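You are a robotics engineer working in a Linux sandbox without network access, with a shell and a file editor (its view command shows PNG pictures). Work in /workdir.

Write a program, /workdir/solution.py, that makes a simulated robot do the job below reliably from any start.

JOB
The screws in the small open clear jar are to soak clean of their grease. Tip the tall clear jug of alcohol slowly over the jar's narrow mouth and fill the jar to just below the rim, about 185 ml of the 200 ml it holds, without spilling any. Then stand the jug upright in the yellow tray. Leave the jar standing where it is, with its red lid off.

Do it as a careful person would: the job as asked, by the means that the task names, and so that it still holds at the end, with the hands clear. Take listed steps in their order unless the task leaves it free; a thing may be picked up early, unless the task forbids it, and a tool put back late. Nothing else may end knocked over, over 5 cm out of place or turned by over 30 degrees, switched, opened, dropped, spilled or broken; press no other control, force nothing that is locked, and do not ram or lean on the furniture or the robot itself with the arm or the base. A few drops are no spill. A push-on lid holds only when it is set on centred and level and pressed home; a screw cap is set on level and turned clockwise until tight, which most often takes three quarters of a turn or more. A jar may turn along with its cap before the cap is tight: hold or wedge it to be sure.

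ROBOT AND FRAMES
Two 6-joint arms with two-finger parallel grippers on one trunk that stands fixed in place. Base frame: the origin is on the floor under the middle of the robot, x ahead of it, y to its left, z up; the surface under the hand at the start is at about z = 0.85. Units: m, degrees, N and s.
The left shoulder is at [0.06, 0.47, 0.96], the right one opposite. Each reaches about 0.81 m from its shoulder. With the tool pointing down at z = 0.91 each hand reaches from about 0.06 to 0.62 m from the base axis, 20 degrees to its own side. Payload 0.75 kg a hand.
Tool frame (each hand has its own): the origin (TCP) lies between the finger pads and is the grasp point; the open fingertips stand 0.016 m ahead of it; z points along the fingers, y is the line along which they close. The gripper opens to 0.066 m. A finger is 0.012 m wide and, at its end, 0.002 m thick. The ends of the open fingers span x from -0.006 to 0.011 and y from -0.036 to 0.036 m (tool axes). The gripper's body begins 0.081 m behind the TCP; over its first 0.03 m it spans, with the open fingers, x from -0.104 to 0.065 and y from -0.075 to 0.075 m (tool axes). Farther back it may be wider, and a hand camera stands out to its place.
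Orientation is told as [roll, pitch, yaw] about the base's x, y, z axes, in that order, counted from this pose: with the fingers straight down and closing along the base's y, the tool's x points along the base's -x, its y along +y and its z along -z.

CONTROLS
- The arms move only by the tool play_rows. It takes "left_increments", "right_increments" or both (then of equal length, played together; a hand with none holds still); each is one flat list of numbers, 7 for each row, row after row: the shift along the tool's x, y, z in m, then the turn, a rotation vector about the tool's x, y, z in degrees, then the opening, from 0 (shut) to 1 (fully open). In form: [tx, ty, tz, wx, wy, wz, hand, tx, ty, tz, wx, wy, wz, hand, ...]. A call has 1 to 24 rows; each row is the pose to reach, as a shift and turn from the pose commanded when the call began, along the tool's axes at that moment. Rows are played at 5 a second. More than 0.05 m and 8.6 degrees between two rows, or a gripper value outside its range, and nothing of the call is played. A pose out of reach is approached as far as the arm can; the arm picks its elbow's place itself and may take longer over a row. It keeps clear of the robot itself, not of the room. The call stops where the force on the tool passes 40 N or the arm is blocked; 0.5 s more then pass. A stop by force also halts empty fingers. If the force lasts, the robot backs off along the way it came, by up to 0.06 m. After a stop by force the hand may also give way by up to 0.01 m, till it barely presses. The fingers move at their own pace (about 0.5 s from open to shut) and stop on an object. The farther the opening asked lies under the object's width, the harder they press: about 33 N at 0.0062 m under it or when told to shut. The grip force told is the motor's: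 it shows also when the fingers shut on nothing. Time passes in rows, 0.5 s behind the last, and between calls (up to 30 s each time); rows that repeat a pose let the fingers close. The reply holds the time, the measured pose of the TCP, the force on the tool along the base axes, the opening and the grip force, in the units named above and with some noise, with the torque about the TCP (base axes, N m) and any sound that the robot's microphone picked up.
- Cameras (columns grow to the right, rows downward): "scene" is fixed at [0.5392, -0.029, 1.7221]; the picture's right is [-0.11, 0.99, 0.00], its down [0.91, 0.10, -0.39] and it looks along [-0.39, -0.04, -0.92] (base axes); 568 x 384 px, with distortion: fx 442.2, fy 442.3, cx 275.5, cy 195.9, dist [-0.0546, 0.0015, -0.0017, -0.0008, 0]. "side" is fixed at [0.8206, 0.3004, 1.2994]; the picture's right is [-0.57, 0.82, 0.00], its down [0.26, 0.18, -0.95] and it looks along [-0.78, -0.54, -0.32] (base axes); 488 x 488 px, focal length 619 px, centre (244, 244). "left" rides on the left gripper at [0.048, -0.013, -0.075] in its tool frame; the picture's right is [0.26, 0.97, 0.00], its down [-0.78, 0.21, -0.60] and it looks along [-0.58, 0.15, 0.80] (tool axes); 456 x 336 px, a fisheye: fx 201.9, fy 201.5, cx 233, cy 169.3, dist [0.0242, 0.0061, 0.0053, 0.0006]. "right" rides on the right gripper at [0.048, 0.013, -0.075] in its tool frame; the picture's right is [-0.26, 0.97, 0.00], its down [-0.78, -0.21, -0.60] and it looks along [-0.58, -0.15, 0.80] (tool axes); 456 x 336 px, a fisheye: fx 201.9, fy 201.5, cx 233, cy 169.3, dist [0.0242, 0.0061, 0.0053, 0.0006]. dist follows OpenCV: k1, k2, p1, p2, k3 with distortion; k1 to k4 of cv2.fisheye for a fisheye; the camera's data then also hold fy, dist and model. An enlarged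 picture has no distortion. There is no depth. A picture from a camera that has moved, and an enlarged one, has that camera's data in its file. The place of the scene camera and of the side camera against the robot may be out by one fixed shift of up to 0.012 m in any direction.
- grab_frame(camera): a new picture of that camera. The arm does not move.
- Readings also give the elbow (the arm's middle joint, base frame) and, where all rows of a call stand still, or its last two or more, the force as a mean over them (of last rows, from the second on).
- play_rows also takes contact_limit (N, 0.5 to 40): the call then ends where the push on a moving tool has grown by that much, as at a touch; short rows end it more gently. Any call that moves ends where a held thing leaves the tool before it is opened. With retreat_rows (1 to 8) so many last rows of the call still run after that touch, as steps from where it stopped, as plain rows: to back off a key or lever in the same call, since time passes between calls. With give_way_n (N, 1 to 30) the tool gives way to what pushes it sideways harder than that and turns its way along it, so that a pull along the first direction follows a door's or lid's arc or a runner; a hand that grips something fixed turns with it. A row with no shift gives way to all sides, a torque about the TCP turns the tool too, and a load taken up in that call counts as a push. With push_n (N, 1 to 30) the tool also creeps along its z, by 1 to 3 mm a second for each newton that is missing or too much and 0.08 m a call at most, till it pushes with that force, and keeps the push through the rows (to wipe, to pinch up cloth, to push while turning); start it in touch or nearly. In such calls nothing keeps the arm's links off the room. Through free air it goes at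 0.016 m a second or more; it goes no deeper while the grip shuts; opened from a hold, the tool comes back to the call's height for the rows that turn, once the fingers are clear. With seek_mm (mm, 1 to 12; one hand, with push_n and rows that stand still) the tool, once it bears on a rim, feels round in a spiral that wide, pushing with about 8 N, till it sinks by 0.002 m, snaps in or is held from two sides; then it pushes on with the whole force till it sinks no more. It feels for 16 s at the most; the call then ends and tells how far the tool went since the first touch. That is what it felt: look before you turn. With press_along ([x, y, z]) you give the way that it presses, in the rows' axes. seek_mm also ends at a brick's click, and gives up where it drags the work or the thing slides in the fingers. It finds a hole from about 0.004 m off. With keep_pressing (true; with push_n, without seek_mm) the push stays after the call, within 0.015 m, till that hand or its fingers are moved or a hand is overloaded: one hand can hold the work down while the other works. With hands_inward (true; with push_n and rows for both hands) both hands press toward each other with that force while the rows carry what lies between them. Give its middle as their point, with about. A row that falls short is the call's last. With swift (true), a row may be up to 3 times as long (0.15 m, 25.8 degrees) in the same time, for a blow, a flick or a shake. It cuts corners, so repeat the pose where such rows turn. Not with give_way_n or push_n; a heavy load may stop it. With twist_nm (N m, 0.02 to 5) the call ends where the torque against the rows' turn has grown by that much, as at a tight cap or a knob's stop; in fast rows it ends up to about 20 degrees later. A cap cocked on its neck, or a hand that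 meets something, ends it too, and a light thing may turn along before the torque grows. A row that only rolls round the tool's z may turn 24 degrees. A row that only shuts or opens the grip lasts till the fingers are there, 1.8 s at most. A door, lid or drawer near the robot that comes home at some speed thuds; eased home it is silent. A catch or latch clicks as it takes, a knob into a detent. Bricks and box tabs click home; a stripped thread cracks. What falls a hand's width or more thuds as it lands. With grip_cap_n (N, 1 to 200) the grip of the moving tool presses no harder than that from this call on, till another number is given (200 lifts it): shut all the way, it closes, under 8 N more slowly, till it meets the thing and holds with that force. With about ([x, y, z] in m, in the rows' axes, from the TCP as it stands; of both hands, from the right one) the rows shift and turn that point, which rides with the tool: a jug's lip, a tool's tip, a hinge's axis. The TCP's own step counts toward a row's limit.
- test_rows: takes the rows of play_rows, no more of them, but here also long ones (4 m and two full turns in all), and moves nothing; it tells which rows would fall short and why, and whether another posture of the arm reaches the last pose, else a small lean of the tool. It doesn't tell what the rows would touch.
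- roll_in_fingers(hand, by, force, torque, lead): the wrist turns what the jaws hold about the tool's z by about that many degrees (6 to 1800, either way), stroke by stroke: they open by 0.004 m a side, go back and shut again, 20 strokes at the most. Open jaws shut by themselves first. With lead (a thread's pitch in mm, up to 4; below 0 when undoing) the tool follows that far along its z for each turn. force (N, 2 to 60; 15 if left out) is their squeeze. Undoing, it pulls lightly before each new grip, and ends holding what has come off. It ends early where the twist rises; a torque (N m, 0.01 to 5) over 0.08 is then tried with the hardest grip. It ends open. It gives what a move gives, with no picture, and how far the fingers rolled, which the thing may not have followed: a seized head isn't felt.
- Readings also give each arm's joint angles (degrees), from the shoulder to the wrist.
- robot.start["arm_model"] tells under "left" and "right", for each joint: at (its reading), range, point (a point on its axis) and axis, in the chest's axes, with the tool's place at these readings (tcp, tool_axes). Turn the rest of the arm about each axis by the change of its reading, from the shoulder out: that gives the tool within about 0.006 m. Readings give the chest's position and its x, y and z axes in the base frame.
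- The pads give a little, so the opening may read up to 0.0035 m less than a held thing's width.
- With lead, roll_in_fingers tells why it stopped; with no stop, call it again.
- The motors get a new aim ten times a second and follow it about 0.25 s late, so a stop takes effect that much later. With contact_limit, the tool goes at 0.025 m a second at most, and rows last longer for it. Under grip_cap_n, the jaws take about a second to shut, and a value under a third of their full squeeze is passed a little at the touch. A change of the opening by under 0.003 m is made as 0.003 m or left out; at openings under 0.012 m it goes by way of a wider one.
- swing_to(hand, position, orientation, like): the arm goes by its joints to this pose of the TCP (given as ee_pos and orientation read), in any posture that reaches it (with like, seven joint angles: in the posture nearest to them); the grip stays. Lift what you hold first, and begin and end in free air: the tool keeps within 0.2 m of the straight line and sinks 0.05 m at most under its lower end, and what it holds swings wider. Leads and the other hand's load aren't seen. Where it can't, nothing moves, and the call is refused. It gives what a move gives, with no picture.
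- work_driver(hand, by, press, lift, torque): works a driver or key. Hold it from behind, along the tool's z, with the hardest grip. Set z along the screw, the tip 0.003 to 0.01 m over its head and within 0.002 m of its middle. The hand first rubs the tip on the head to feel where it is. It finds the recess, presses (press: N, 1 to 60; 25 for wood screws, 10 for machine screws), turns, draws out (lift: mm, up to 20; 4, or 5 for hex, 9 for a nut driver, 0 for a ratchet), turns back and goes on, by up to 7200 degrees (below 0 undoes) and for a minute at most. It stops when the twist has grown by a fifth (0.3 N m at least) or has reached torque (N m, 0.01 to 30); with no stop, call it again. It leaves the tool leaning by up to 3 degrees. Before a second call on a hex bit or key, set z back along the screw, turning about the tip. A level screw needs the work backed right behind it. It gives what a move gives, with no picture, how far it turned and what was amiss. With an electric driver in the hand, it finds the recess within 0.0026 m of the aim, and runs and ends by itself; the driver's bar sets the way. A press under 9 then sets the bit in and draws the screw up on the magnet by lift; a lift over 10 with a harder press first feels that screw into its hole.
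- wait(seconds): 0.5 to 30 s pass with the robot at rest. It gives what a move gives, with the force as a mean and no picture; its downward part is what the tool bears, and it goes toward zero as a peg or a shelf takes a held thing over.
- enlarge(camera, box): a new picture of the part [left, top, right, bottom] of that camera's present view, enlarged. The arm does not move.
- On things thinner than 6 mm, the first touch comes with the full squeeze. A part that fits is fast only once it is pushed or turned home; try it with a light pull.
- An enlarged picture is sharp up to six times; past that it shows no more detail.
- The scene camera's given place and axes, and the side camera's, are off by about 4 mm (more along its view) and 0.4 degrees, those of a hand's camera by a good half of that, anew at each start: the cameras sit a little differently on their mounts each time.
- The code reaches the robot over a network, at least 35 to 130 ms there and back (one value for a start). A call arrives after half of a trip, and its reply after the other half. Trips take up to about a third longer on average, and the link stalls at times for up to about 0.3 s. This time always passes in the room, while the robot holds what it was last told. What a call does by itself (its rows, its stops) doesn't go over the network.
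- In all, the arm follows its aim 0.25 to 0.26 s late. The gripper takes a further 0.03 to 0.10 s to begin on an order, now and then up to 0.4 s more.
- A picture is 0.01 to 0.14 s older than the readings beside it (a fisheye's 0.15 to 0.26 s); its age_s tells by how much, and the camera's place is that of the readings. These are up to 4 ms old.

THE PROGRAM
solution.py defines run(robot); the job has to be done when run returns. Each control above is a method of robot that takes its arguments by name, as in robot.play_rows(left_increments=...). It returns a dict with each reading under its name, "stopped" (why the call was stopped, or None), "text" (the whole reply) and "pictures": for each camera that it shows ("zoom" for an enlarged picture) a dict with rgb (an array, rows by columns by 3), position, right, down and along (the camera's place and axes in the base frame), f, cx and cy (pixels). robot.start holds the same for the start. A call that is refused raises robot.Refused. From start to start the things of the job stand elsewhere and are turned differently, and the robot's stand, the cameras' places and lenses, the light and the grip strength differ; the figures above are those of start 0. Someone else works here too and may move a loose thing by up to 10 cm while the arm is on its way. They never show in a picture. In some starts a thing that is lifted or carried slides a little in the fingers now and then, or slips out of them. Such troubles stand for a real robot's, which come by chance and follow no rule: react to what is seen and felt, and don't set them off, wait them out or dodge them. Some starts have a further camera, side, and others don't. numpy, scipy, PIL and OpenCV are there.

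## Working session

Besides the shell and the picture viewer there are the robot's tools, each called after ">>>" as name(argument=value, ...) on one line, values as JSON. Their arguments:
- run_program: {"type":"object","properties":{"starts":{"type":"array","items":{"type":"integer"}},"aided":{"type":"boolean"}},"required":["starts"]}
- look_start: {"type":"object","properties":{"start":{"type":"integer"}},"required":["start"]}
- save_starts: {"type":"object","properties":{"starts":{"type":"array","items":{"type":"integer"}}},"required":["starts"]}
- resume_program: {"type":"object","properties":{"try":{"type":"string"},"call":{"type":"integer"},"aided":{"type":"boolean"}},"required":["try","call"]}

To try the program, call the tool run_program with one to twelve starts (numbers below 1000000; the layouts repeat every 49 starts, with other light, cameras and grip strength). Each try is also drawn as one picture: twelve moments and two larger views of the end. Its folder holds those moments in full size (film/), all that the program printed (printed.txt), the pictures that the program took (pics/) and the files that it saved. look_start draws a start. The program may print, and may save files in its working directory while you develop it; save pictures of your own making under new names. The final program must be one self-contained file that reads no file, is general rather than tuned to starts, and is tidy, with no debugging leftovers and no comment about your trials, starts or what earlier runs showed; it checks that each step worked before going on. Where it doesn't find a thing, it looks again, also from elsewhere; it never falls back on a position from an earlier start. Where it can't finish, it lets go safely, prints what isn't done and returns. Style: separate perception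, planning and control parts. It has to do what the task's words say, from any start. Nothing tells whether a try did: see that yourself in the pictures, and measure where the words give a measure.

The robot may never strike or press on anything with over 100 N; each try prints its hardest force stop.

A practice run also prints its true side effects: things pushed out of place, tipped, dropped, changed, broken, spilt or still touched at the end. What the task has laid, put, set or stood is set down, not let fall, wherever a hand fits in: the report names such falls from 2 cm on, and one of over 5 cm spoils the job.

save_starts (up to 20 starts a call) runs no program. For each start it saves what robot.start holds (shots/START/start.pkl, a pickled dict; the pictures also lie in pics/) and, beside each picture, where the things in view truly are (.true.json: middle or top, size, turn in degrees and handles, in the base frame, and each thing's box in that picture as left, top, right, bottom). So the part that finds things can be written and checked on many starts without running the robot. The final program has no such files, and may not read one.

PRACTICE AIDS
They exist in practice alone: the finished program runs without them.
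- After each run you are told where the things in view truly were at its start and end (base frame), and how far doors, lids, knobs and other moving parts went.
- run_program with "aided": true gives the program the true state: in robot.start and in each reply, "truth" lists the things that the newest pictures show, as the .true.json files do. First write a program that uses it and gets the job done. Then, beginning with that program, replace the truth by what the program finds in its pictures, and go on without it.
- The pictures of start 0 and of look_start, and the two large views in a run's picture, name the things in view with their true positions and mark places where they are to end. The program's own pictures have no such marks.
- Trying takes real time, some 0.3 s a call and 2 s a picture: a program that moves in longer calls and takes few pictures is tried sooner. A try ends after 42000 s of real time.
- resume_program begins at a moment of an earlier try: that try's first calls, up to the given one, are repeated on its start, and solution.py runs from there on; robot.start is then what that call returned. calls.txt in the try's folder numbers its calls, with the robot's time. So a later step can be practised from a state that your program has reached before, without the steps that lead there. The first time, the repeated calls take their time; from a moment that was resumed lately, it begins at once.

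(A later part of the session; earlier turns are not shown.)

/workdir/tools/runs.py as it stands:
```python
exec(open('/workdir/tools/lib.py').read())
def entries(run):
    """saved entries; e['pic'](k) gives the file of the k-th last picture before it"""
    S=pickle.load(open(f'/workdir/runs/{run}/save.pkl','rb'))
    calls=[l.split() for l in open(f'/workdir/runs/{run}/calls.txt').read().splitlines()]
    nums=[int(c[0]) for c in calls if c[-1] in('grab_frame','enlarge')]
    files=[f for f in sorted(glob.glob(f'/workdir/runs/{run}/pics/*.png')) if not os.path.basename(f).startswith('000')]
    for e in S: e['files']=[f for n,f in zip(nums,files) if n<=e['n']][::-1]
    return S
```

```bash
cd /workdir; cat src/j_pour.py; wc -l src/*
```

```text
# ================================================================ control: the pour

WANTED_ML, ENOUGH_ML, BRIMFUL_ML = 184.0, 178.0, 198.0
FIRST_PORTION_ML, SAFE_PORTION_ML, DREGS_ML, VOLUME_MARGIN = 115.0, 45.0, 25.0, 5.0
SURFACE_FOUND, LEVEL_FOUND = 0.18, 0.1
FAR, NEAR = 0.032, 0.008


class Filling:
    """What is known of the liquid.

    ml is in the jar, and seen tells whether a camera has confirmed that. totals lists each sighting of the jug's
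    level as the millilitres in both vessels and how clearly the level showed.
    """

    def __init__(self):
        self.ml, self.seen, self.run_out, self.totals = 0.0, True, False, []

    def note_surfaces(self, surfaces):
        self.totals += [(jug_volume(depth) + self.ml, clearness) for depth, clearness in surfaces
                        if clearness > SURFACE_FOUND]

    def in_jug(self):
        """Millilitres in the jug, erring high: then the flow starts late rather than early."""
        totals, clearness = np.array(self.totals).T
        return consensus(totals, 3 / clearness)[0] - self.ml + VOLUME_MARGIN

    def full(self):
        return self.ml >= ENOUGH_ML

    def ended(self):
        return self.full() or self.run_out

    def next_portion(self):
        """First the greater part, then what is missing; only half of that while the level is not seen."""
        if FIRST_PORTION_ML - self.ml > SAFE_PORTION_ML:
            return FIRST_PORTION_ML - self.ml
        missing = WANTED_ML - self.ml
        return missing if self.seen or missing < SAFE_PORTION_ML else missing / 2


class Pour:
    """Tips the jug over the jar while the other hand's camera watches.

    ring is the jar's ring in the pouring arm's frame, seen_ring the same in the watching arm's frame.
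    """

    def __init__(self, carrier, filling, failed_yaws):
        self.carrier, self.filling, self.failed_yaws = carrier, filling, failed_yaws
        self.arm, self.watcher = carrier.arm, carrier.other
        self.plan = self.wide = self.ring = self.seen_ring = self.volume = None

    def brim(self):
        return tilt_holding(self.volume)

    def look_for_jar(self):
        """Takes the jar's new place if the scene camera shows it elsewhere."""
        robot, bench = self.arm.robot, self.carrier.bench
        scene = take_picture(robot, "scene")
        jar = find_jar(scene, lambda point, reach: enlarge(robot, "scene", scene, point, reach))
        if jar is not None and 0.005 < norm(jar - bench.jar) < 0.13:
            bench.jar = jar

    def choose_direction(self):
        """Plans the pour, and once more with the vertical as the arm will read it there."""
        carrier, bench, grip = self.carrier, self.carrier.bench, self.carrier.grip
        jar = bench.jar + carrier.offset
        grip.up = carrier.up_at(pose(TOOL_DOWN, jar))
        for again in (False, True):
            if again:
                grip.up = carrier.up_at(grip.skewed(self.plan.skew).tool(self.plan.stage))
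            self.plan = plan_pour(grip, self.watcher.links, jar, self.brim(), bench.clutter.room, LEAST_EASE,
                                  self.failed_yaws)
            if self.plan is None:
                raise Setback("the jar is out of reach")

    def take_places(self):
        """Brings the jug to its waiting place and the other hand to where it sees the jar."""
        carrier, bench = self.carrier, self.carrier.bench
        carrier.grip = carrier.grip.skewed(self.plan.skew)
        carrier.carry(self.plan.stage)
        self.watcher.swing(self.plan.watch)
        self.wide = self.watcher.look()
        ring, share = fit_ring(self.closer(bench.jar, 0.12), standing(bench.jar), 0.075, 0.03, 0.1)
        if share > 0.3:
            ring, share = fit_ring(self.closer(origin(ring), 0.05), ring, 0.006, 0.015, 0.1)
        if share < JAR_FOUND:
            raise Setback("the jar is not where it stood")
        self.ring = standing(bench.jar + carrier.offset, carrier.grip.up)
        self.seen_ring = pose(turn_onto(UP, axis_of(ring)) @ turn(UP, self.plan.yaw), origin(ring))

    def closer(self, point, reach):
        return enlarge(self.arm.robot, self.watcher.name, self.wide, point, reach)

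    def sight_from_side(self, reach):
        jug = self.carrier.jug()
        guess = self.seen_ring @ inverse(facing(self.ring, jug)) @ jug
        middle = 0.75 * apply(guess, -0.5 * JUG_HEIGHT * UP) + 0.25 * origin(self.seen_ring)
        zoom = self.closer(middle, 0.095 + reach / 2)
        ring, share = fit_ring(zoom, self.seen_ring)
        if share < 0.35 or norm(origin(ring) - origin(self.seen_ring)) > 0.008:
            raise Setback("the jar has moved")
        return Sighting(zoom, self.seen_ring, guess, reach)

    def sight_from_above(self, sighting, beside, reach):
        bench, yaw = self.carrier.bench, self.plan.yaw
        middle = bench.jar + turn(UP, yaw) @ sighting.at(beside)[:3] - 0.065 * heading(yaw)
        zoom = enlarge(self.arm.robot, "scene", bench.overview, middle, 0.095 + reach / 2)
        return sighting.from_above(zoom, bench.jar, yaw, beside, reach + 0.008)

    def measure(self, reach):
        """Updates the ring's pose, searching so far from what is expected; tells whether the cameras agree.

        Three cameras and the arm's own readings vote on the lip's sideways offset and on the tilt.
        """
        view = self.carrier.check_hold()
        jug, up = self.carrier.jug(), axis_of(self.ring)
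        expected, sighting = lip_state(self.ring, jug), self.sight_from_side(reach)
        if sighting.quality < 0.28 or norm((sighting.at(expected[1]) - expected)[:3]) > reach + 0.004:
            return False
        offsets = [(expected[1], 0.4 * reach), (sighting.state[1], 0.008)]
        tilts = [(expected[3], 0.3 + 40 * reach), (sighting.state[3], 0.9)]
        from_hand = sighting.from_hand(view, jug, up)
        if from_hand is not None:
            offsets.append((from_hand, 0.0035))
        beside, tilt, quality = self.sight_from_above(sighting, expected[1], reach)
        if quality > 0.25:
            offsets.append((beside, 0.002 if quality > 0.45 else 0.004))
        if quality > 0.45:
            tilts.append((tilt, 0.6))
        beside, agree = consensus(*zip(*offsets))
        state = np.append(sighting.at(beside)[:3], consensus(*zip(*tilts))[0])
        self.ring = ring_for(state, jug, up)
        return bool(agree[2:].any() and agree.sum() > 1)

    def locate(self, reach):
        if not (self.measure(reach) or self.measure(max(reach, 2 * NEAR))):
            raise Setback("the cameras do not agree on where the lip is")

    def line_up(self):
        """Brings the lip down over the mouth, at a tilt safely short of pouring."""
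        yaw, brim = self.plan.yaw, self.brim()
        self.carrier.carry(approach_pose(self.ring, yaw, brim))
        self.locate(FAR)
        for short, raised in LINE_UP:
            jug = pouring_pose(self.ring, yaw, brim - short, brim, raised)
            self.arm.move(self.carrier.grip.tool(jug), 0.02, 4.0)
            self.locate(NEAR)

    def tilts(self, tools):
        return angle_between(axis_of(self.ring), axis_of(np.asarray(tools) @ self.carrier.grip.held))

    def take_stock(self, amount, doubt):
        """Books an amount as poured, and puts that right by the level that the watching camera shows."""
        self.volume -= amount
        self.filling.ml += amount
        views = []
        for _ in range(4):
            views.append(self.closer(apply(self.seen_ring, -0.015 * UP), 0.055))
            time.sleep(0.08)
        ml, clearness = jar_content(views, self.seen_ring, self.filling.ml, doubt)
        self.filling.seen = clearness > LEVEL_FOUND
        if self.filling.seen:
            self.filling.ml = ml

    def portion(self, wanted):
        """Pours in one steady move that ends with the flow cut off, reads the level and returns the tool's poses."""
        carrier, start = self.carrier, self.arm.pose
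        tools = carrier.grip.tool(plan_portion(self.ring, self.plan.yaw, self.volume, self.tilts(start), wanted))
        if self.arm.links.ease(tools).min() < -2:
            raise Setback("the pour is out of reach")
        try:
            self.arm.follow(tools)
        except Setback:
            amount = max(self.volume - jug_holds(self.tilts(self.arm.pose)), 0.0)
            if carrier.holding():
                self.stop_flow()
            self.take_stock(amount, 40.0)
            raise
        self.take_stock(poured(self.volume, self.tilts([start, *tools])), 12.0)
        return [start, *tools]

    def stop_flow(self):
        """Tips the jug back about its lip from wherever it is, rising so that its wall stays clear of the jar."""
        up, jug = axis_of(self.ring), self.carrier.jug()
        lip, back = lip_of(jug, up), turn(np.cross(axis_of(jug), up), CUT_OFF_TILT * CUT_OFF)
        self.arm.follow(pose(back, lip - back @ lip + np.outer(0.01 * CUT_OFF, up)) @ self.arm.pose)

    def fill(self):
        """Pours in portions till the level is right or the jug has run out.

        The jug may give in the fingers as it tips, so what is left in it is reckoned from how it sits afterwards.
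        """
        for _ in range(5):
            volume = self.volume
            tools = self.portion(self.filling.next_portion())
            self.filling.run_out = self.volume < DREGS_ML
            if self.filling.ended():
                return
            self.locate(NEAR)
            self.volume = volume - poured(volume, self.tilts(tools))
        raise Setback("the level in the jar does not rise")

    def withdraw(self):
        """Raises the jug off the jar and sends the watching hand away."""
        if self.carrier.holding() and self.ring is not None:
            self.arm.recover()
            self.carrier.track()
            self.carrier.carry(self.plan.stage, checked=False)
        self.watcher.park()

    def run(self):
        """Fills the jar; where the cameras fail to guide the lip, it tries from another direction."""
        for last in (False, False, True):
            self.volume, self.ring = self.filling.in_jug(), None
            self.look_for_jar()
            self.choose_direction()
            try:
                self.take_places()
                self.line_up()
                return self.fill()
            except Setback as setback:
                if isinstance(setback, Slip) or not self.carrier.holding():
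                    raise
                self.failed_yaws.append(self.plan.yaw)
                if last or self.filling.ended():
                    raise
                print("Pouring from another direction, because", setback)
            finally:
                self.withdraw()
  171 src/a_geometry.py
  327 src/b_fit.py
  122 src/c_bench.py
   91 src/d_liquid.py
   98 src/e_kinematics.py
  374 src/f_plan.py
  137 src/g_arm.py
   65 src/h_survey.py
  200 src/i_carry.py
  230 src/j_pour.py
   98 src/k_job.py
 1913 total
```

```bash
cd /workdir; cat my/wet3.py; cat my/wet2.py; python my/wet3.py 018_start28 018_start24 018_start35 018_start37 018_start3 018_start33 018_start34 018_start36 018_start38 018_start29 018_start6
```

```text
exec(open('/workdir/tools/runs.py').read())
import re
def wetmap(run):
    E=entries(run);S=[e for e in E if e['kind']=='wet']
    log=open(f'runs/{run}/log.txt').read();y=re.findall(r'take_places yaw (\S+)',log)
    if len(S)<4 or not y: return None
    jar=S[0]['jar'];yaw=float(y[-1]);s=np.arange(-0.15,0.15,0.0005);n=len(s)
    g=mesh(s,s,[0.0]);P=jar*[1,1,0]+0.85*UP+g[:,1:2]*heading(yaw)-g[:,0:1]*heading(yaw+90)
    def get(es):
        out=np.zeros((n,n));col=np.zeros((n,n,3));m=np.zeros((n,n),np.uint8)
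        for e in es:
            v=load(e['files'][0]);uv=v.project(P).reshape(n,n,2);ins=v.inside(uv,3)
            c=sample(cv2.GaussianBlur(v.rgb,(0,0),1.0),uv)
            out=np.where(ins,np.log(c+10).mean(-1),out);col=np.where(ins[...,None],c,col)
        pts=apply(standing(jar),1.12*JAR_POINTS);pts=v.at_height(pts.T[:,:,None].transpose(1,2,0)[:,0].T.T[0],0.85)*0+np.array([v.at_height(p,0.85) for p in pts])-jar
        cv2.fillConvexPoly(m,cv2.convexHull(np.int32(np.c_[pts@heading(yaw),-pts@heading(yaw+90)]/0.0005+n/2)),1)
        return out,col,m
    (A,ca,m),(B,cb,_)=get(S[:2]),get(S[-2:])
    def wood(c):
        r,g,b=np.moveaxis(c+8,-1,0);y=(2*g-r-b)/(r+g+b);bl=np.log(b/r);ok=c.sum(-1)>0
        near=np.hypot(*np.meshgrid(s,s))<0.07
        return ok&(abs(y-np.median(y[ok&near]))<0.06)&(abs(bl-np.median(bl[ok&near]))<0.3)
    ok=cv2.erode(np.uint8(wood(ca)&cv2.morphologyEx(np.uint8(wood(cb)),cv2.MORPH_CLOSE,np.ones((9,9)))>0)&(1-m),np.ones((7,7)))>0
    d=np.float32(B-A);d[~ok]=np.median(d[ok]);d=cv2.GaussianBlur(d,(0,0),1.5)
    bg=cv2.GaussianBlur(cv2.morphologyEx(cv2.GaussianBlur(d,(0,0),2),cv2.MORPH_CLOSE,cv2.getStructuringElement(cv2.MORPH_ELLIPSE,(61,61))),(0,0),8)
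    w=(bg-d>0.05)&ok
    return w,ok,g.reshape(n,n,3),E,log
if __name__=='__main__':
  ims=[];labs=[]
  for run in sys.argv[1:]:
    r=wetmap(run)
    if r is None: continue
    w,ok,g,E,log=r
    area=w.sum()*0.25;left=(w&(g[...,0]<0)).sum()/max(w.sum(),1);front=(w&(g[...,1]>0)).sum()/max(w.sum(),1)
    txt=''
    for i,e in enumerate(E):
        if e['kind']=='portion':
            m=[x for x in E[:i] if x['kind']=='measure'][-1];s=m['state'];sl=np.radians(90-s[3])-JUG_TAPER;c=(s[2]-RING_TO_MOUTH-(JAR_NECK_R+s[0])*np.tan(sl))*np.cos(sl)
            lv=[x for x in E[i:] if x['kind']=='level'][0]
            txt+=' | b%.0f a%4.1f s%4.1f gap%4.1f ml%3.0f'%(tilt_holding(e['volume']),s[0]*1e3,s[1]*1e3,c*1e3,lv['result'][0])
    sk=re.findall(r'skew (\S+)',log);ln=re.findall(r'plan_leg (.)\w+ lean (\d+) pours True',log)
    print('%-13s area %4.0f left %.2f front %.2f'%(run,area,left,front),'%s%-2s'%ln[-1],'%3s'%(sk[-1] if sk else ''),txt)
    ims.append(cv2.cvtColor(np.uint8(ok*200-w*200),cv2.COLOR_GRAY2BGR));labs.append(run+' %.0f'%area)
  cv2.imwrite('my/a.png',tile(ims,6,260,labs))
exec(open('/workdir/tools/runs.py').read())
import re
ims=[];labs=[]
for run in sys.argv[3:]:
    S=[e for e in entries(run) if e['kind']=='wet']
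    if len(S)<4: continue
    log=open(f'runs/{run}/log.txt').read()
    jar=S[0]['jar'];y=re.findall(r'take_places yaw (\S+)',log)
    if not y: continue
    yaw=float(y[-1])
    s=np.arange(-0.15,0.15,0.0005);n=len(s)
    g=mesh(s,s,[0.0]);P=jar*[1,1,0]+0.85*UP+g[:,1:2]*heading(yaw)-g[:,0:1]*heading(yaw+90)
    def get(es):
        out=np.zeros((n,n))
        for e in es:
            v=load(e['files'][0]);uv=v.project(P).reshape(n,n,2)
            out=np.where(v.inside(uv,2),np.log(sample(cv2.GaussianBlur(v.rgb,(0,0),1.0),uv)+10).mean(-1),out)
        return out
    A,B=get(S[:2]),get(S[-2:])
    d=B-A;d-=np.median(d[A>0]);d[(A==0)|(B==0)]=0
    st=re.findall(r'style (.*)',log)
    ims.append(cv2.cvtColor(np.clip(128+d*900,0,255).astype(np.uint8),cv2.COLOR_GRAY2BGR));labs.append(run+' '+(st[0] if st else ''))
cv2.imwrite('my/a.png',tile(ims,int(sys.argv[1]),int(sys.argv[2]),labs))
018_start28   area 1399 left 0.75 front 0.59 l0    0  | b53 a 3.4 s 1.3 gap 3.9 ml122 | b64 a 0.4 s 3.8 gap 8.2 ml193
018_start24   area 1512 left 0.52 front 0.51 r20 -50  | b49 a 4.0 s 1.8 gap 2.0 ml 79 | b59 a 9.1 s 3.6 gap 1.9 ml190
018_start35   area 1228 left 0.41 front 0.70 l0    0  | b52 a 5.4 s 0.1 gap 2.0 ml110 | b63 a 5.8 s 1.8 gap 8.1 ml188
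018_start37   area 1064 left 0.51 front 0.77 l0    0  | b56 a 5.8 s-1.6 gap 3.8 ml100 | b67 a 9.0 s-0.6 gap 6.5 ml182
018_start3    area 1747 left 0.40 front 0.55 l0    0  | b53 a 9.6 s-0.6 gap 1.8 ml117 | b64 a 9.4 s 0.5 gap11.7 ml185
018_start33   area 1170 left 0.64 front 0.75 r0   50  | b55 a 7.1 s-0.8 gap 3.6 ml112 | b65 a 7.7 s 2.0 gap 7.5 ml180
018_start34   area 1494 left 0.75 front 0.55 l0  -35  | b54 a10.9 s 0.3 gap 3.2 ml131 | b66 a 7.9 s-0.7 gap 9.5 ml180
018_start36   area 1489 left 0.55 front 0.77 l0    0  | b58 a 8.2 s 0.6 gap 4.6 ml117 | b69 a 6.0 s 0.7 gap 6.3 ml183
018_start38   area 1420 left 0.73 front 0.36 l0    0  | b49 a 6.2 s 2.1 gap 6.0 ml101 | b60 a 8.9 s 3.9 gap 0.6 ml186
```

```bash
cd /workdir; cat src/f_plan.py
```

```text
# ================================================================ planning: holding and carrying the jug

YAWS = np.arange(-180.0, 180.0, 10.0)
FINGERS_CLEAR = 0.026
JUG_HULL = np.vstack([cylinder_points([(-0.5 * JUG_HEIGHT, JUG_RIM_R), (-JUG_HEIGHT, JUG_FOOT_R)]), -JUG_HEIGHT * UP])
JUG_BALLS, JUG_BALL_RADII = np.outer([-0.02, -0.06, -0.10], UP), np.full(3, 0.045)


def jar_gap(jug, jar):
    """The gap between the jug and the jar whose ring is centred at jar."""
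    p = apply(inverse(jug), JAR_POINTS + jar)
    beside = norm(p[..., :2]) - JUG_RIM_R - JUG_TAPER * p[..., 2]
    beyond = np.maximum(p[..., 2], -JUG_HEIGHT - p[..., 2])
    outside = np.hypot(np.maximum(beside, 0), np.maximum(beyond, 0))
    return (outside + np.minimum(np.maximum(beside, beyond), 0)).min(-1)


class Grip:
    """How an arm holds the jug: held is the jug's pose in the tool frame, up is the vertical as that arm reads it."""

    def __init__(self, links, held, up=UP):
        self.links, self.held, self.up = links, held, up

    @classmethod
    def pinch(cls, links, lean, surface=0.054, up=UP):
        """A pinch on the wall as deep as it stays dry, with the jug on the side that the hand's camera sees best.

        Leaning the fingers along the wall gains reach, but holds less steadily.
        """
        depth = float(np.clip(surface - 0.020, 0.018, 0.034 - 0.0003 * lean))
        x, y = links.side * np.array([0, 1.0, 0]), links.side * np.array([1.0, 0, 0])
        R = turn([0, 1, 0], -np.degrees(JUG_TAPER)) @ np.column_stack([x, y, -UP]) @ turn([0, 1, 0], -lean)
        radius = JUG_RIM_R - JUG_WALL / 2 - JUG_TAPER * depth
        pads = 0.004 + 0.4 * depth * np.tan(np.radians(lean))
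        return cls(links, inverse(pose(R, [-radius, 0, -depth] - pads * x)), up)

    def skewed(self, skew):
        """The same hold, with the lip this far round the rim from the point opposite the fingers."""
        opposite = azimuth(self.links.side * self.held[1, :3])
        return Grip(self.links, self.held @ pose(turn(UP, opposite + skew), np.zeros(3)), self.up)

    def depth(self):
        """How far below the rim the fingers hold."""
        return float(-origin(inverse(self.held))[2])

    def tool(self, jug):
        return jug @ inverse(self.held)

    def ease(self, jug):
        return self.links.ease(self.tool(jug))

    def viewing(self, jug):
        """A tool pose above the standing jug that shows it clear of the fingers, as nearly as the arm reaches."""
        tool = self.tool(jug)
        clear = shifted(tool, origin(jug) - apply(tool, [-0.005, 0.03 * self.links.side, 0.095]))
        tools = blend(clear, self.links.drawn_back(tool, 13), np.linspace(0, 1, 11))
        return tools[np.minimum(self.links.ease(tools), PLAN_EASE).argmax()]

    def balls(self, jug):
        """Centres and radii of balls that enclose the arm and the jug."""
        return (np.concatenate([self.links.balls(self.tool(jug)), apply(jug, JUG_BALLS)], -2),
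                np.append(ARM_RADII, JUG_BALL_RADII))

    def stand(self, places):
        """For each place of its rim's centre, the standing jug's pose that this grip reaches best, and the ease."""
        places = np.atleast_2d(places)
        jugs = pose(turn_onto(UP, self.up) @ turn(UP, YAWS), places[:, None])
        tools = self.tool(jugs)
        ease = np.minimum(self.links.ease(tools), self.links.ease(shifted(tools, (self.depth() + FINGERS_CLEAR) * UP)))
        best = (np.minimum(ease, 25) - np.abs(self.links.joints(tools)[..., 5])).argmax(1)
        return jugs[np.arange(len(places)), best], ease[np.arange(len(places)), best]

    def stance(self, jug):
        """The wrist's place with the jug's yaw, tilt and roll."""
        angles = Rotation.from_matrix(turn_onto(self.up, UP) @ jug[:3, :3]).as_euler("ZYX", degrees=True)
        return np.append(self.links.wrist(self.tool(jug)), angles)

    def jug_at(self, stances):
        R = Rotation.from_euler("ZYX", stances[..., 3:].reshape(-1, 3), degrees=True).as_matrix()
        R = turn_onto(UP, self.up) @ R.reshape(stances.shape[:-1] + (3, 3)) @ self.held[:3, :3].T
        return pose(R, stances[..., :3] + self.links.hand * R[..., :, 2]) @ self.held


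def reaching_pinch(links, lean, surface, jug):
    """The pinch on a standing jug with the least lean, from a given one on, that is within reach; or None."""
    for more in (0, 4, 8, 12):
        grip = Grip.pinch(links, lean + more, surface)
        if links.ease(shifted(grip.tool(jug), np.outer([0, grip.depth() + FINGERS_CLEAR], UP))).min() > 2:
            return grip
    return None


def plan_carry(grip, start, goal, jar, headroom, other_arm):
    """Tool poses that take the held jug between two poses clear of the bench, the jar and the other arm, or None.

    headroom(jugs) tells how much lower the jug could safely be. The way is a cubic curve, improved by random trials,
    that keeps the jug as low and as upright as it can: that is where a slip does least harm.
    """
    a, b = grip.stance(start), grip.stance(goal)
    twists = np.degrees([grip.links.joints(grip.tool(jug))[5] for jug in (start, goal)])
    expected = wrapped(grip.links.waist(grip.tool(goal)) - grip.links.waist(grip.tool(start))) - twists[1] + twists[0]
    b[3] = a[3] + expected + wrapped(b[3] - a[3] - expected)

    def along(inner, samples):
        s = np.linspace(0, 1, samples)[:, None]
        return grip.jug_at((1 - s) ** 3 * a + 3 * s * (1 - s) * (np.hstack([1 - s, s]) @ inner) + s ** 3 * b)

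    def short_of(values, wanted, slack):
        """By how much each way falls below what is wanted, or below what its ends allow."""
        return np.maximum(min(wanted, values[0, 0] - slack, values[0, -1] - slack) - values.min(1), 0)

    random, count, best = np.random.default_rng(0), 160, np.linspace(a, b, 4)[1:3]
    for spread in (1.0, 1.0, 0.5, 0.3, 0.15):
        sizes = np.linspace(0, spread, count)[:, None, None] * np.append([0.16] * 3, 0.7 * np.abs(b - a)[3:])
        inner = best + random.uniform(-1, 1, (count, 2, 6)) * sizes
        inner[..., 3:] = np.clip(inner[..., 3:], np.minimum(a, b)[3:], np.maximum(a, b)[3:])
        jugs = along(inner, 25)
        ease = grip.ease(jugs)
        faults = (short_of(ease, LEAST_EASE, 0.5) / 500 + short_of(headroom(jugs), 0.0, 0.001) +
                  short_of(jar_gap(jugs, jar), 0.03, 0.002) +
                  short_of(ball_gap(*grip.balls(jugs), other_arm, ARM_RADII), 0.03, 0.005))
        feet = apply(jugs, -JUG_HEIGHT * UP)
        harm = feet[:, 1:, 2] - TABLE_Z + 0.001 * angle_between(axis_of(jugs[:, 1:]), grip.up)
        steps = np.diff(feet, axis=1)
        cost = ((norm(steps) * (1 + 25 * harm)).sum(1) + 2 * norm(np.diff(steps, axis=1)).sum(1) +
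                0.02 * short_of(ease, 2 * PLAN_EASE, 0.0) + 100 * faults)
        best, fault = inner[cost.argmin()], faults[cost.argmin()]
    return grip.tool(along(best, 80)) if fault < 0.003 else None


# ================================================================ planning: the pour

STAGE_TILT, LAST_TILT = 28.0, 82.0
STAGE_FOOT_Z = TABLE_Z + JAR_HEIGHT + 0.022
WALL_CLEARANCE = 0.003
AIM_AFTER_BRIM, AIM_AHEAD = [2.0, 7.0], [0.001, -0.003]
APPROACH, LINE_UP = (10.0, 0.022), ((8.0, 0.008), (6.5, 0.0))
ONSET_RATE, ONSET_TILT, TIP_RATE = 10.0, 3.0, 4.4
CUT_OFF = eased(4)
CUT_OFF_TILT, CUT_OFF_RISE = 11.0, 0.004
FLOW_PER_SQUARE_DEGREE, CLING_TILT = 1.2, 1.8
SKEW_COSTS = {0: 0.0, 20: 0.1, -20: 0.1, 35: 0.35, -35: 0.35, 50: 0.8, -50: 0.8}


def pouring_pose(ring, yaw, tilt, brim, raised=0.0):
    """The jug at a tilt over the jar, its wall just clear of the jar's rim.

    brim is the tilt at which the liquid first reaches the lip. The first thin flow clings to the wall and runs
    back along it, a full flow leaps forward, so the lip starts beyond the mouth's middle and then draws back.
    """
    up, tilt = axis_of(ring), np.asarray(tilt, float)
    ahead = np.interp(tilt - brim, AIM_AFTER_BRIM, AIM_AHEAD)
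    slope = np.radians(90 - tilt) - JUG_TAPER
    height = RING_TO_MOUTH + (JAR_NECK_R + ahead) * np.tan(slope) + WALL_CLEARANCE / np.cos(slope) + raised
    lip = origin(ring) + ahead[..., None] * (heading(yaw) @ turn_onto(UP, up).T) + height[..., None] * up
    return jug_pose(lip, yaw, tilt, up)


def portion_tilts(start, brim, peak):
    """The jug's tilt in each row of one portion: up to the peak, or as far as one call gets, and back.

    A mere trickle breaks up into spray, so the flow is started and cut off promptly and kept steady in between.
    """
    flowing = np.clip(brim + ONSET_TILT, start, peak)
    times = np.cumsum([0, (flowing - start) / ONSET_RATE, (peak - flowing) / TIP_RATE])
    duration = min(times[-1], (ROWS_PER_CALL - len(CUT_OFF)) / ROWS_PER_SECOND)
    rows = max(2, round(duration * ROWS_PER_SECOND))
    tilts = np.interp(np.linspace(0, duration, rows + 1)[1:], times, [start, flowing, peak])
    return np.append(tilts, tilts[-1] - CUT_OFF_TILT * CUT_OFF)


def poured(volume, tilts):
    """Millilitres that leave the jug along rows of tilts: its lip is a weir, with the head given by the tilt."""
    left, steps = volume, 4
    for tilt in np.interp(np.arange(0.5 / steps, len(tilts) - 1, 1 / steps), np.arange(len(tilts)), tilts):
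        head = max(tilt - tilt_holding(left), CLING_TILT)
        left -= FLOW_PER_SQUARE_DEGREE * (head ** 2 - CLING_TILT ** 2) / (steps * ROWS_PER_SECOND)
    return volume - left


def plan_portion(ring, yaw, volume, start, wanted):
    """The jug's pose in each row of a portion of so many millilitres."""
    brim = tilt_holding(volume)
    low, high = max(start, brim), LAST_TILT + 4
    for _ in range(12):
        peak = (low + high) / 2
        tilts = portion_tilts(start, brim, peak)
        low, high = (peak, high) if poured(volume, [start, *tilts]) < wanted else (low, peak)
    back = np.append(np.zeros(len(tilts) - len(CUT_OFF)), CUT_OFF)
    return pouring_pose(ring, yaw, tilts, brim + (tilts - brim) * back, CUT_OFF_RISE * back)


def approach_pose(ring, yaw, brim):
    """The jug over the jar, not yet pouring, with room for what is not yet known precisely."""
    short, raised = APPROACH
    return pouring_pose(ring, yaw, brim - short, brim, raised)


def stage_pose(grip, jar, yaw):
    """Where the slightly tipped jug waits: above the jar's height and as near to the jar as the arm reaches."""
    lip = jar - 0.03 * heading(yaw)
    lip[2] = STAGE_FOOT_Z + JUG_HEIGHT * np.cos(np.radians(STAGE_TILT))
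    inwards = heading(azimuth(grip.links.shoulder - jar))
    jugs = jug_pose(lip + np.arange(0, 0.2, 0.01)[:, None] * inwards, yaw, STAGE_TILT, grip.up)
    return jugs[np.minimum(grip.ease(jugs), PLAN_EASE + 4).argmax()]


def watching_poses(links, jar, yaw):
    """Tool poses, each with a cost, from which the other hand sees the jar's neck and the jug from the side.

    The hand is upside down, so that its camera lies low, and looks through the gap between its open fingers.
    """
    bearing, distance, pitch = mesh([-130, -115, -100, -85, -70, -55, 55, 70, 85, 100, 115, 130],
                                    [0.23, 0.27, 0.31, 0.35, 0.39], [10, 18, 26]).T
    back = np.cos(np.radians(16)) * heading(yaw + bearing) + np.sin(np.radians(16)) * UP
    eyes = jar + 0.015 * UP + distance[:, None] * back
    sight = unit(jar + 0.015 * UP - 0.03 * heading(yaw) - eyes) @ turn(UP, -8 * links.side).T
    y = unit(np.cross(UP, sight))
    z = (turn(y, pitch) @ sight[:, :, None])[..., 0]
    R = np.stack([np.cross(y, z), y, z], -1)
    cost = 0.4 * ((np.abs(bearing) - 90) / 30) ** 2 + 4 * (distance - 0.23) + 0.015 * (pitch - 10)
    return pose(R, eyes - R @ links.camera), cost


def plan_watch(links, grip, jugs, jar, yaw):
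    """The best pose for the watching hand while the jug goes through these poses, with its cost; or None."""
    poses, cost = watching_poses(links, jar, yaw)
    balls, radii = grip.balls(jugs)
    eyes = apply(poses, links.camera)
    sight = np.linspace(jar + 0.01 * UP, eyes, 12, axis=1)
    hand = len(HAND_BALLS)
    usable = ((links.ease(poses) >= PLAN_EASE) &
              (ball_gap(links.balls(poses)[:, None], ARM_RADII, balls, radii).min(1) > 0.035) &
              (ball_gap(sight[:, None], np.zeros(12), balls[:, :hand], radii[:hand]).min(1) > 0.005))
    for i in sorted(np.flatnonzero(usable), key=lambda i: cost[i]):
        way = links.balls(links.by_joints(links.tool(PARK_JOINTS), poses[i], 14))
        if ball_gap(way, ARM_RADII, balls[0], radii).min() > 0.03 and (way[..., 2] - ARM_RADII).min() > TABLE_Z + 0.09:
            return poses[i], cost[i]
    return None


class PourPlan:
    def __init__(self, cost, yaw, skew, stage, watch):
        self.cost, self.yaw, self.skew, self.stage, self.watch = cost, yaw, skew, stage, watch


def plan_pour(grip, watcher, jar, brim, room, least_ease, failed_yaws=()):
    """The best direction in which to pour with this grip, or None. room(points) tells how free the bench is."""
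    ring, tilts = standing(jar, grip.up), np.linspace(brim - LINE_UP[-1][0], LAST_TILT, 8)
    jugs = np.array([[approach_pose(ring, yaw, brim), *pouring_pose(ring, yaw, tilts, brim)] for yaw in YAWS])
    costs = []
    for skew, skew_cost in SKEW_COSTS.items():
        tools = grip.skewed(skew).tool(jugs)
        ease = grip.links.ease(tools).min(1)
        joint_steps = np.degrees(np.abs(np.diff(grip.links.joints(tools[:, 1:]), axis=1))).max((1, 2))
        costs.append(np.where(ease >= least_ease, skew_cost + 0.06 * np.maximum(20 - ease, 0), np.inf) +
                     0.25 * np.maximum(joint_steps / (tilts[1] - tilts[0]) - 1.3, 0) ** 2)
    crowded = np.maximum(1 - room(apply(jugs[:, 1], [JUG_FOOT_R, 0, -JUG_HEIGHT])) / 0.035, 0)
    failures = sum(np.abs(wrapped(YAWS - failed)) < 15 for failed in failed_yaws)
    skews, costs = np.array(list(SKEW_COSTS))[np.argmin(costs, 0)], np.min(costs, 0) + 1.2 * crowded + 2 * failures
    best = None
    for i in np.argsort(costs):
        if costs[i] < (best.cost if best else np.inf):
            skewed = grip.skewed(skews[i])
            stage = stage_pose(skewed, jar, YAWS[i])
            watch = plan_watch(watcher, skewed, np.array([stage, *jugs[i, ::2]]), jar, YAWS[i])
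            if watch and (best is None or costs[i] + watch[1] < best.cost):
                best = PourPlan(costs[i] + watch[1], YAWS[i], skews[i], stage, watch[0])
    return best


# ================================================================ planning: which hand does what

TAKING_COSTS = {0: 0.0, 10: 0.1, 20: 0.3, 30: 1.0, 38: 4.0}
POURING_COSTS = {0: 0.0, 10: 0.2, 20: 1.4}
STEADY_LEAN, RELAY_COST = 22, 1.3
LOW_LIFT, HIGH_LIFT = 0.022, 0.052


class Bench:
    """Where things stand: the centres of the jug's rim and the jar's ring, the tray's pose and the clutter."""

    def __init__(self, jug, jar, tray, clutter, overview):
        self.jug, self.jar, self.tray, self.clutter, self.overview = jug, jar, tray, clutter, overview

    def in_tray(self, place, margin):
        """Whether the jug, standing at a place, keeps this far from the tray's sides."""
        return bool((np.abs(apply(inverse(self.tray), place)[:2]) < TRAY_HALF - JUG_FOOT_R - margin).all())

    def headroom(self, jugs):
        """How much lower the carried jug could be: it may pass low over bare bench top, higher over the rest."""
        points = apply(jugs, JUG_HULL)
        beside_tray = (np.abs((points - origin(self.tray)) @ self.tray[:3, :2]) - TRAY_HALF).max(-1)
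        lift = np.interp(np.minimum(self.clutter.room(points), beside_tray), [0.012, 0.03], [HIGH_LIFT, LOW_LIFT])
        return (points[..., 2] - TABLE_Z - lift).min(-1)

    def free_spots(self):
        """Places (of the jug's rim) on bare bench top where the jug may be stood for a while, each with a cost."""
        spots = mesh(np.arange(0.32, 0.58, 0.015), np.arange(-0.45, 0.46, 0.015), [TABLE_Z + JUG_HEIGHT])
        room = np.minimum(self.clutter.room(spots), norm((spots - self.jar)[:, :2]) - JAR_BODY_R - 0.015)
        free = room > JUG_FOOT_R + 0.016
        return spots[free], 30 * np.maximum(0.072 - room[free], 0)


def tray_spots(tray):
    """Places (of the jug's rim) for the jug standing in the tray, each with a cost."""
    shifts = mesh(np.linspace(-0.04, 0.04, 9), [-0.01, 0, 0.01], [JUG_HEIGHT + TRAY_FLOOR - TRAY_HEIGHT])
    return apply(tray, shifts), 4 * np.abs(shifts[:, 0]) + 30 * np.abs(shifts[:, 1])


def strain(ease):
    """What it costs to take or stand the jug with so little ease."""
    return np.where(ease >= LEAST_EASE, 0.02 * np.maximum(20 - ease, 0) + 0.4 * np.maximum(PLAN_EASE - ease, 0), np.inf)


def best_stand(grip, spots, costs):
    """The jug's pose at the cheapest spot that the grip reaches, or None."""
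    if not len(spots):
        return None
    jugs, ease = grip.stand(spots)
    costs = costs + strain(ease)
    return jugs[costs.argmin()] if np.isfinite(costs.min()) else None


class Leg:
    """One trip of the jug in one hand: whether it pours on the way, and whether it ends in the tray.

    If it does not, spot_costs tells how good each of the bench's free spots is for the legs that follow.
    """

    def __init__(self, cost, name, lean, pours, to_tray, spot_costs):
        self.cost, self.name, self.lean = cost, name, lean
        self.pours, self.to_tray, self.spot_costs = pours, to_tray, spot_costs


def plan_leg(linkages, bench, brim, filled, failures):
    """The first leg of the cheapest way to finish the job, handing the jug over on the bench if need be; or None.

    failures counts, for a hand with its lean, how often taking or pouring went wrong before.
    """
    spots, spot_costs = bench.free_spots()
    places = np.vstack([bench.jug, spots])
    spot_costs = np.append(np.inf, spot_costs + RELAY_COST)
    in_tray, tray_costs = tray_spots(bench.tray)
    choices, taking, leaving, placing, pouring = [], [], [], [], []
    for links, other in (linkages, linkages[::-1]):
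        for lean in TAKING_COSTS:
            grip, lifted, plan = Grip.pinch(links, lean), Grip.pinch(links, min(lean, STEADY_LEAN)), None
            choices.append((links.name, lean))
            taking.append(strain(grip.stand(places)[1]) + TAKING_COSTS[lean] + 0.7 * failures["take", links.name, lean])
            leaving.append(strain(lifted.stand(places)[1]))
            placing.append((tray_costs + strain(lifted.stand(in_tray)[1])).min())
            if lean in POURING_COSTS and not filled:
                plan = plan_pour(grip, other, bench.jar, brim, bench.clutter.room, LEAST_EASE + 4)
            pouring.append(plan.cost + POURING_COSTS[lean] + 2 * failures["pour", links.name, lean] if plan else np.inf)

    def with_relays(direct):
        """The least cost of going on from each hold, at once or by way of spots, and that from each spot."""
        onward = direct
        for _ in range(3):
            from_spot = spot_costs + (taking + onward[:, None]).min(0)
            onward = np.minimum(direct, (leaving + from_spot).min(1))
        return onward, from_spot[1:]

    ending, to_finish = with_relays(np.array(placing))
    onward, to_pour = (ending, to_finish) if filled else with_relays(pouring + ending)
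    costs = np.array(taking)[:, 0] + onward
    i = costs.argmin()
    if not np.isfinite(costs[i]):
        return None
    pours = pouring[i] + ending[i] <= onward[i]
    last = filled or pours
    return Leg(costs[i], *choices[i], pours, last and placing[i] <= ending[i], to_finish if last else to_pour)
```

```bash
cd /workdir; cat src/d_liquid.py; cat src/a_geometry.py
```

```text
# ================================================================ perception: the liquid

JUG_DEPTH = 0.116
JUG_ML_PER_M3 = 1.06e6


def jug_bore(depth):
    """The jug's inner radius at a depth below its rim."""
    return JUG_RIM_R - JUG_WALL - JUG_TAPER * depth


def jug_volume(depth):
    """Millilitres in the upright jug when the surface lies at this depth below the rim."""
    a, b = jug_bore(depth), jug_bore(JUG_DEPTH)
    return JUG_ML_PER_M3 * np.pi * (JUG_DEPTH - depth) * (a * a + a * b + b * b) / 3


def jug_holds(tilt):
    """Millilitres that the jug holds below its lip at a tilt."""
    depth = (np.arange(100) + 0.5) / 100 * JUG_DEPTH
    r = jug_bore(depth)
    a = np.clip((jug_bore(0) - depth / np.tan(np.radians(np.asarray(tilt))[..., None])) / r, -1, 1)
    return JUG_ML_PER_M3 * JUG_DEPTH * (r * r * (np.arccos(a) - a * np.sqrt(1 - a * a))).mean(-1)


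TILTS = np.arange(87.0, 20.0, -1.0)
HELD_AT_TILTS = jug_holds(TILTS)


def tilt_holding(volume):
    """The tilt at which this much liquid just reaches the lip."""
    return float(np.interp(volume, HELD_AT_TILTS, TILTS))


def jug_surface(view, jug):
    """The depth of the liquid's surface below the standing jug's rim, and how clearly its edge shows."""
    depths = np.arange(0.025, 0.108, 0.0005)
    image = np.log(view.channels(0.8)[0] + 20)
    s = spokes(axis_of(jug), 90)
    points = origin(jug) - depths[:, None, None] * axis_of(jug) + jug_bore(depths)[:, None, None] * s
    uv, normals = trace(view, points, np.cross(s, axis_of(jug)))
    darker_inside = sample(image, uv + 1.2 * normals) - sample(image, uv - 1.2 * normals)
    scores = (np.tanh(darker_inside / 0.06) * sample(view.lit(), uv)).mean(1)
    return float(depths[scores.argmax()]), float(scores.max())


JAR_ML = 200.0
LEVEL_STEP = 0.0005
LEVELS = np.arange(0.004 - RING_HEIGHT, RING_TO_MOUTH + 1e-6, LEVEL_STEP)


def jar_bore(level):
    """The jar's inner radius at a height above its ring."""
    return np.interp(level, [-0.018, -0.002], [JAR_BODY_R - 0.002, JAR_NECK_R - 0.002])


JAR_VOLUMES = JAR_ML * np.cumsum(jar_bore(LEVELS) ** 2) / np.sum(jar_bore(LEVELS) ** 2)


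def unrest(views):
    """From 0 to 1, how much each pixel changes over pictures taken one after another from the same place."""
    frames = np.array([np.log(cv2.GaussianBlur(view.rgb, (0, 0), 1.2) + 20) for view in views])
    frames -= np.median(frames - frames[0], axis=(1, 2), keepdims=True)
    spread = norm(frames.std(0))
    slope = norm(norm(np.stack(np.gradient(frames.mean(0), axis=(0, 1)), -1)))
    change = (spread / (3 * np.median(spread) + 0.3 * slope)) ** 2
    return np.float32(change / (1 + change))


def jar_content(views, ring, expected, doubt):
    """Millilitres in the jar, and how clearly that shows, from quick pictures taken just after pouring.

    The liquid is as clear as the jar, but its surface still ripples while all else stands still.
    """
    view, up = views[0], axis_of(ring)
    moving, clear = unrest(views), np.float32(view.redness() < 0.25)
    away = unit(np.cross(up, np.cross(origin(ring) - view.position, up)))
    heights = LEVELS[0] + np.arange(-16, len(LEVELS) + 16) * LEVEL_STEP
    window, scores = np.linspace(1, 0.2, 16), 0
    for side in (1, -1):
        wall = side * jar_bore(heights)[:, None, None] * (turn(up, np.linspace(-70, 70, 57)) @ away)
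        uv = view.project(origin(ring) + heights[:, None, None] * up + wall)
        weights = sample(clear, uv)
        sums = [(sample(moving, uv) * weights).mean(1), weights.mean(1) + 1e-3]
        below, above = (np.divide(*(np.convolve(s, kernel, "valid") for s in sums))
                        for kernel in (np.append(np.zeros(17), window), np.append(window[::-1], np.zeros(17))))
        scores = scores + side * (below - above) / 2
    scores = cv2.GaussianBlur(scores, (0, 0), 2.5).ravel()
    best = (scores - 0.01 * ((JAR_VOLUMES - expected) / doubt) ** 2).argmax()
    return float(JAR_VOLUMES[best]), float(scores[best])
"""Fill the screw jar with alcohol from the jug, then stand the jug in the yellow tray.

The jug is too wide for the gripper, so one hand pinches its wall at the rim and pours over the opposite side,
while the other hand's camera watches the lip and the level in the jar. Lengths are in metres, angles in degrees
unless noted, and poses are 4 x 4 matrices in the base frame.
"""
import time
from collections import Counter

import cv2
import numpy as np
from scipy.spatial.transform import Rotation

# ================================================================ the things

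TABLE_Z = 0.85
JUG_HEIGHT, JUG_RIM_R, JUG_FOOT_R, JUG_WALL = 0.120, 0.042, 0.037, 0.002
JUG_TAPER = (JUG_RIM_R - JUG_FOOT_R) / JUG_HEIGHT
JAR_HEIGHT, JAR_BODY_R, JAR_NECK_R = 0.0825, 0.033, 0.025
RING_HEIGHT, RING_R = 0.067, 0.0265
RING_TO_MOUTH = JAR_HEIGHT - RING_HEIGHT
TRAY_HALF, TRAY_HEIGHT, TRAY_FLOOR = np.array([0.10, 0.07]), 0.030, 0.003

# ================================================================ geometry

UP = np.array([0.0, 0.0, 1.0])


def norm(v):
    return np.linalg.norm(v, axis=-1)


def dot(a, b):
    return (a * b).sum(-1)


def unit(v):
    v = np.asarray(v, float)
    return v / (norm(v)[..., None] + 1e-12)


def heading(degrees):
    a = np.radians(degrees)
    return np.stack([np.cos(a), np.sin(a), np.zeros_like(a)], -1)


def azimuth(v):
    return np.degrees(np.arctan2(v[..., 1], v[..., 0]))


def wrapped(degrees):
    return (degrees + 180) % 360 - 180


def angle_between(a, b):
    return np.degrees(np.arccos(np.clip(dot(unit(a), unit(b)), -1, 1)))


def turn(axis, degrees):
    vectors = unit(axis) * np.radians(degrees)[..., None]
    return Rotation.from_rotvec(vectors.reshape(-1, 3)).as_matrix().reshape(vectors.shape + (3,))


def turn_onto(a, b):
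    """The least rotation that takes direction a to direction b."""
    return turn(np.cross(a, b), angle_between(a, b))


def pose(R, p):
    p = np.asarray(p, float)
    T = np.zeros(np.broadcast_shapes(R.shape[:-2], p.shape[:-1]) + (4, 4))
    T[..., :3, :3], T[..., :3, 3], T[..., 3, 3] = R, p, 1
    return T


def standing(centre, axis=UP):
    return pose(turn_onto(UP, axis), centre)


def origin(T):
    return T[..., :3, 3]


def axis_of(T):
    return T[..., :3, 2]


def shifted(T, d):
    return pose(T[..., :3, :3], origin(T) + d)


def inverse(T):
    return np.linalg.inv(T)


def apply(T, points):
    """One point or a list of points, carried by one pose or by many."""
    points = np.asarray(points, float)
    moved = np.atleast_2d(points) @ np.swapaxes(T[..., :3, :3], -1, -2) + origin(T)[..., None, :]
    return moved[..., 0, :] if points.ndim == 1 else moved


def blend(A, B, s):
    """Poses at the fractions s of the straight way from A to B."""
    s = np.asarray(s)[:, None]
    w = Rotation.from_matrix(A[:3, :3].T @ B[:3, :3]).as_rotvec()
    return pose(A[:3, :3] @ Rotation.from_rotvec(w * s).as_matrix(), (1 - s) * origin(A) + s * origin(B))


def eased(count):
    """Fractions of a way that starts and ends gently, one a step."""
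    return 0.5 - 0.5 * np.cos(np.pi * np.arange(1, count + 1) / count)


def separation(A, B):
    """Distance and angle between poses."""
    cosine = ((A[..., :3, :3] * B[..., :3, :3]).sum((-1, -2)) - 1) / 2
    return norm(origin(A) - origin(B)), np.degrees(np.arccos(np.clip(cosine, -1, 1)))


def spokes(axis, count, first=(1.0, 0.1, 0.0)):
    """Unit vectors evenly spaced round an axis."""
    a = unit(first - dot(first, axis) * axis)
    t = np.linspace(0, 2 * np.pi, count, endpoint=False)[:, None]
    return np.cos(t) * a + np.sin(t) * np.cross(axis, a)


def mesh(*ranges):
    """All combinations of values from several ranges, one a row."""
    return np.stack(np.meshgrid(*ranges, indexing="ij"), -1).reshape(-1, len(ranges))


def cylinder_points(levels, count=12):
    """Points on circles round the z axis, given as (height, radius)."""
    return np.concatenate([z * UP + r * spokes(UP, count) for z, r in levels])


JUG_POINTS = cylinder_points([(0, JUG_RIM_R), (-JUG_HEIGHT, JUG_FOOT_R)], 16)
JAR_POINTS = cylinder_points([(RING_TO_MOUTH, JAR_NECK_R), (0, 0.028), (-0.017, JAR_BODY_R), (-0.04, JAR_BODY_R),
                              (-RING_HEIGHT, JAR_BODY_R)])


def jug_pose(lip, yaw, tilt, up=UP):
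    """The jug with its lip at a point, tipped by tilt towards the direction yaw. Its x axis points at the lip."""
    R = turn_onto(UP, up) @ turn(UP, yaw) @ turn([0, 1, 0], tilt)
    return pose(R, lip - JUG_RIM_R * R[..., :, 0])


def lip_of(jug, up):
    """The lowest point of the tipped jug's rim."""
    return origin(jug) + JUG_RIM_R * unit(dot(axis_of(jug), up) * axis_of(jug) - up)


def facing(ring, jug):
    """The ring's pose, turned about its axis till x points the way the jug is tipped."""
    up = axis_of(ring)
    aside = unit(np.cross(up, axis_of(jug)))
    return pose(np.column_stack([np.cross(aside, up), aside, up]), origin(ring))


def lip_state(ring, jug):
    """How far the lip lies ahead of, beside and above the ring's centre, and the jug's tilt."""
    up = axis_of(ring)
    return np.append(apply(inverse(facing(ring, jug)), lip_of(jug, up)), angle_between(up, axis_of(jug)))


def ring_for(state, jug, up):
    """The ring's pose that puts the jug into a lip state, with its axis as near to up as that allows."""
    up = turn(np.cross(axis_of(jug), up), state[3]) @ axis_of(jug)
    ring = facing(standing(np.zeros(3), up), jug)
    return shifted(ring, lip_of(jug, up) - apply(ring, state[:3]))
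```

```bash
cd /workdir; python my/wet3.py 017_start17 017_start22 017_start33 017_start34 017_start28 017_start24 017_start26 017_start29 017_start3 017_start6; python my/wet2.py 5 340 018_start28 018_start24 018_start35 018_start37 018_start3 018_start33 018_start34 018_start36 018_start38 017_start33 017_start22 017_start28 017_start6 017_start3 017_start24
```

```text
017_start17   area 1169 left 0.63 front 0.54 l10   0  | b58 a 1.4 s-0.1 gap 6.0 ml128 | b70 a 1.2 s-3.0 gap15.1 ml180
017_start22   area  518 left 0.68 front 0.48 l0    0  | b51 a 0.5 s-0.1 gap 2.3 ml 95 | b61 a 4.5 s 4.2 gap 2.9 ml182
017_start33   area  120 left 0.23 front 0.86 r10 -35  | b54 a 2.7 s-0.6 gap 2.8 ml103 | b64 a 2.7 s 1.8 gap 3.7 ml182
017_start34   area 1347 left 0.80 front 0.70 l0  -35  | b54 a 2.5 s-0.1 gap 2.0 ml132 | b66 a-1.8 s-1.4 gap10.0 ml181
017_start28   area 1939 left 0.81 front 0.36 l0    0  | b53 a 0.8 s 1.5 gap 3.4 ml120 | b64 a-3.1 s 3.4 gap 6.0 ml193
017_start24   area  953 left 0.55 front 0.47 r20 -50  | b49 a-2.4 s-0.6 gap 7.4 ml 80 | b59 a 5.5 s 3.0 gap 1.4 ml191
017_start26   area 1356 left 0.28 front 0.46 r0    0  | b48 a-0.6 s-0.2 gap 3.3 ml100 | b59 a 3.0 s 0.8 gap 6.3 ml184
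017_start29   area  932 left 0.47 front 0.45 r20 -35  | b48 a 0.4 s 0.3 gap 2.5 ml 83 | b58 a 0.2 s-1.3 gap 5.5 ml186
017_start3    area 1338 left 0.61 front 0.36 l0    0  | b53 a 1.5 s-1.2 gap 1.1 ml110 | b64 a 2.1 s-0.0 gap10.8 ml182
017_start6    area 1747 left 0.12 front 0.58 r0    0  | b51 a-0.3 s-1.0 gap 4.4 ml100 | b62 a-1.4 s-4.4 gap 9.9 ml186
```

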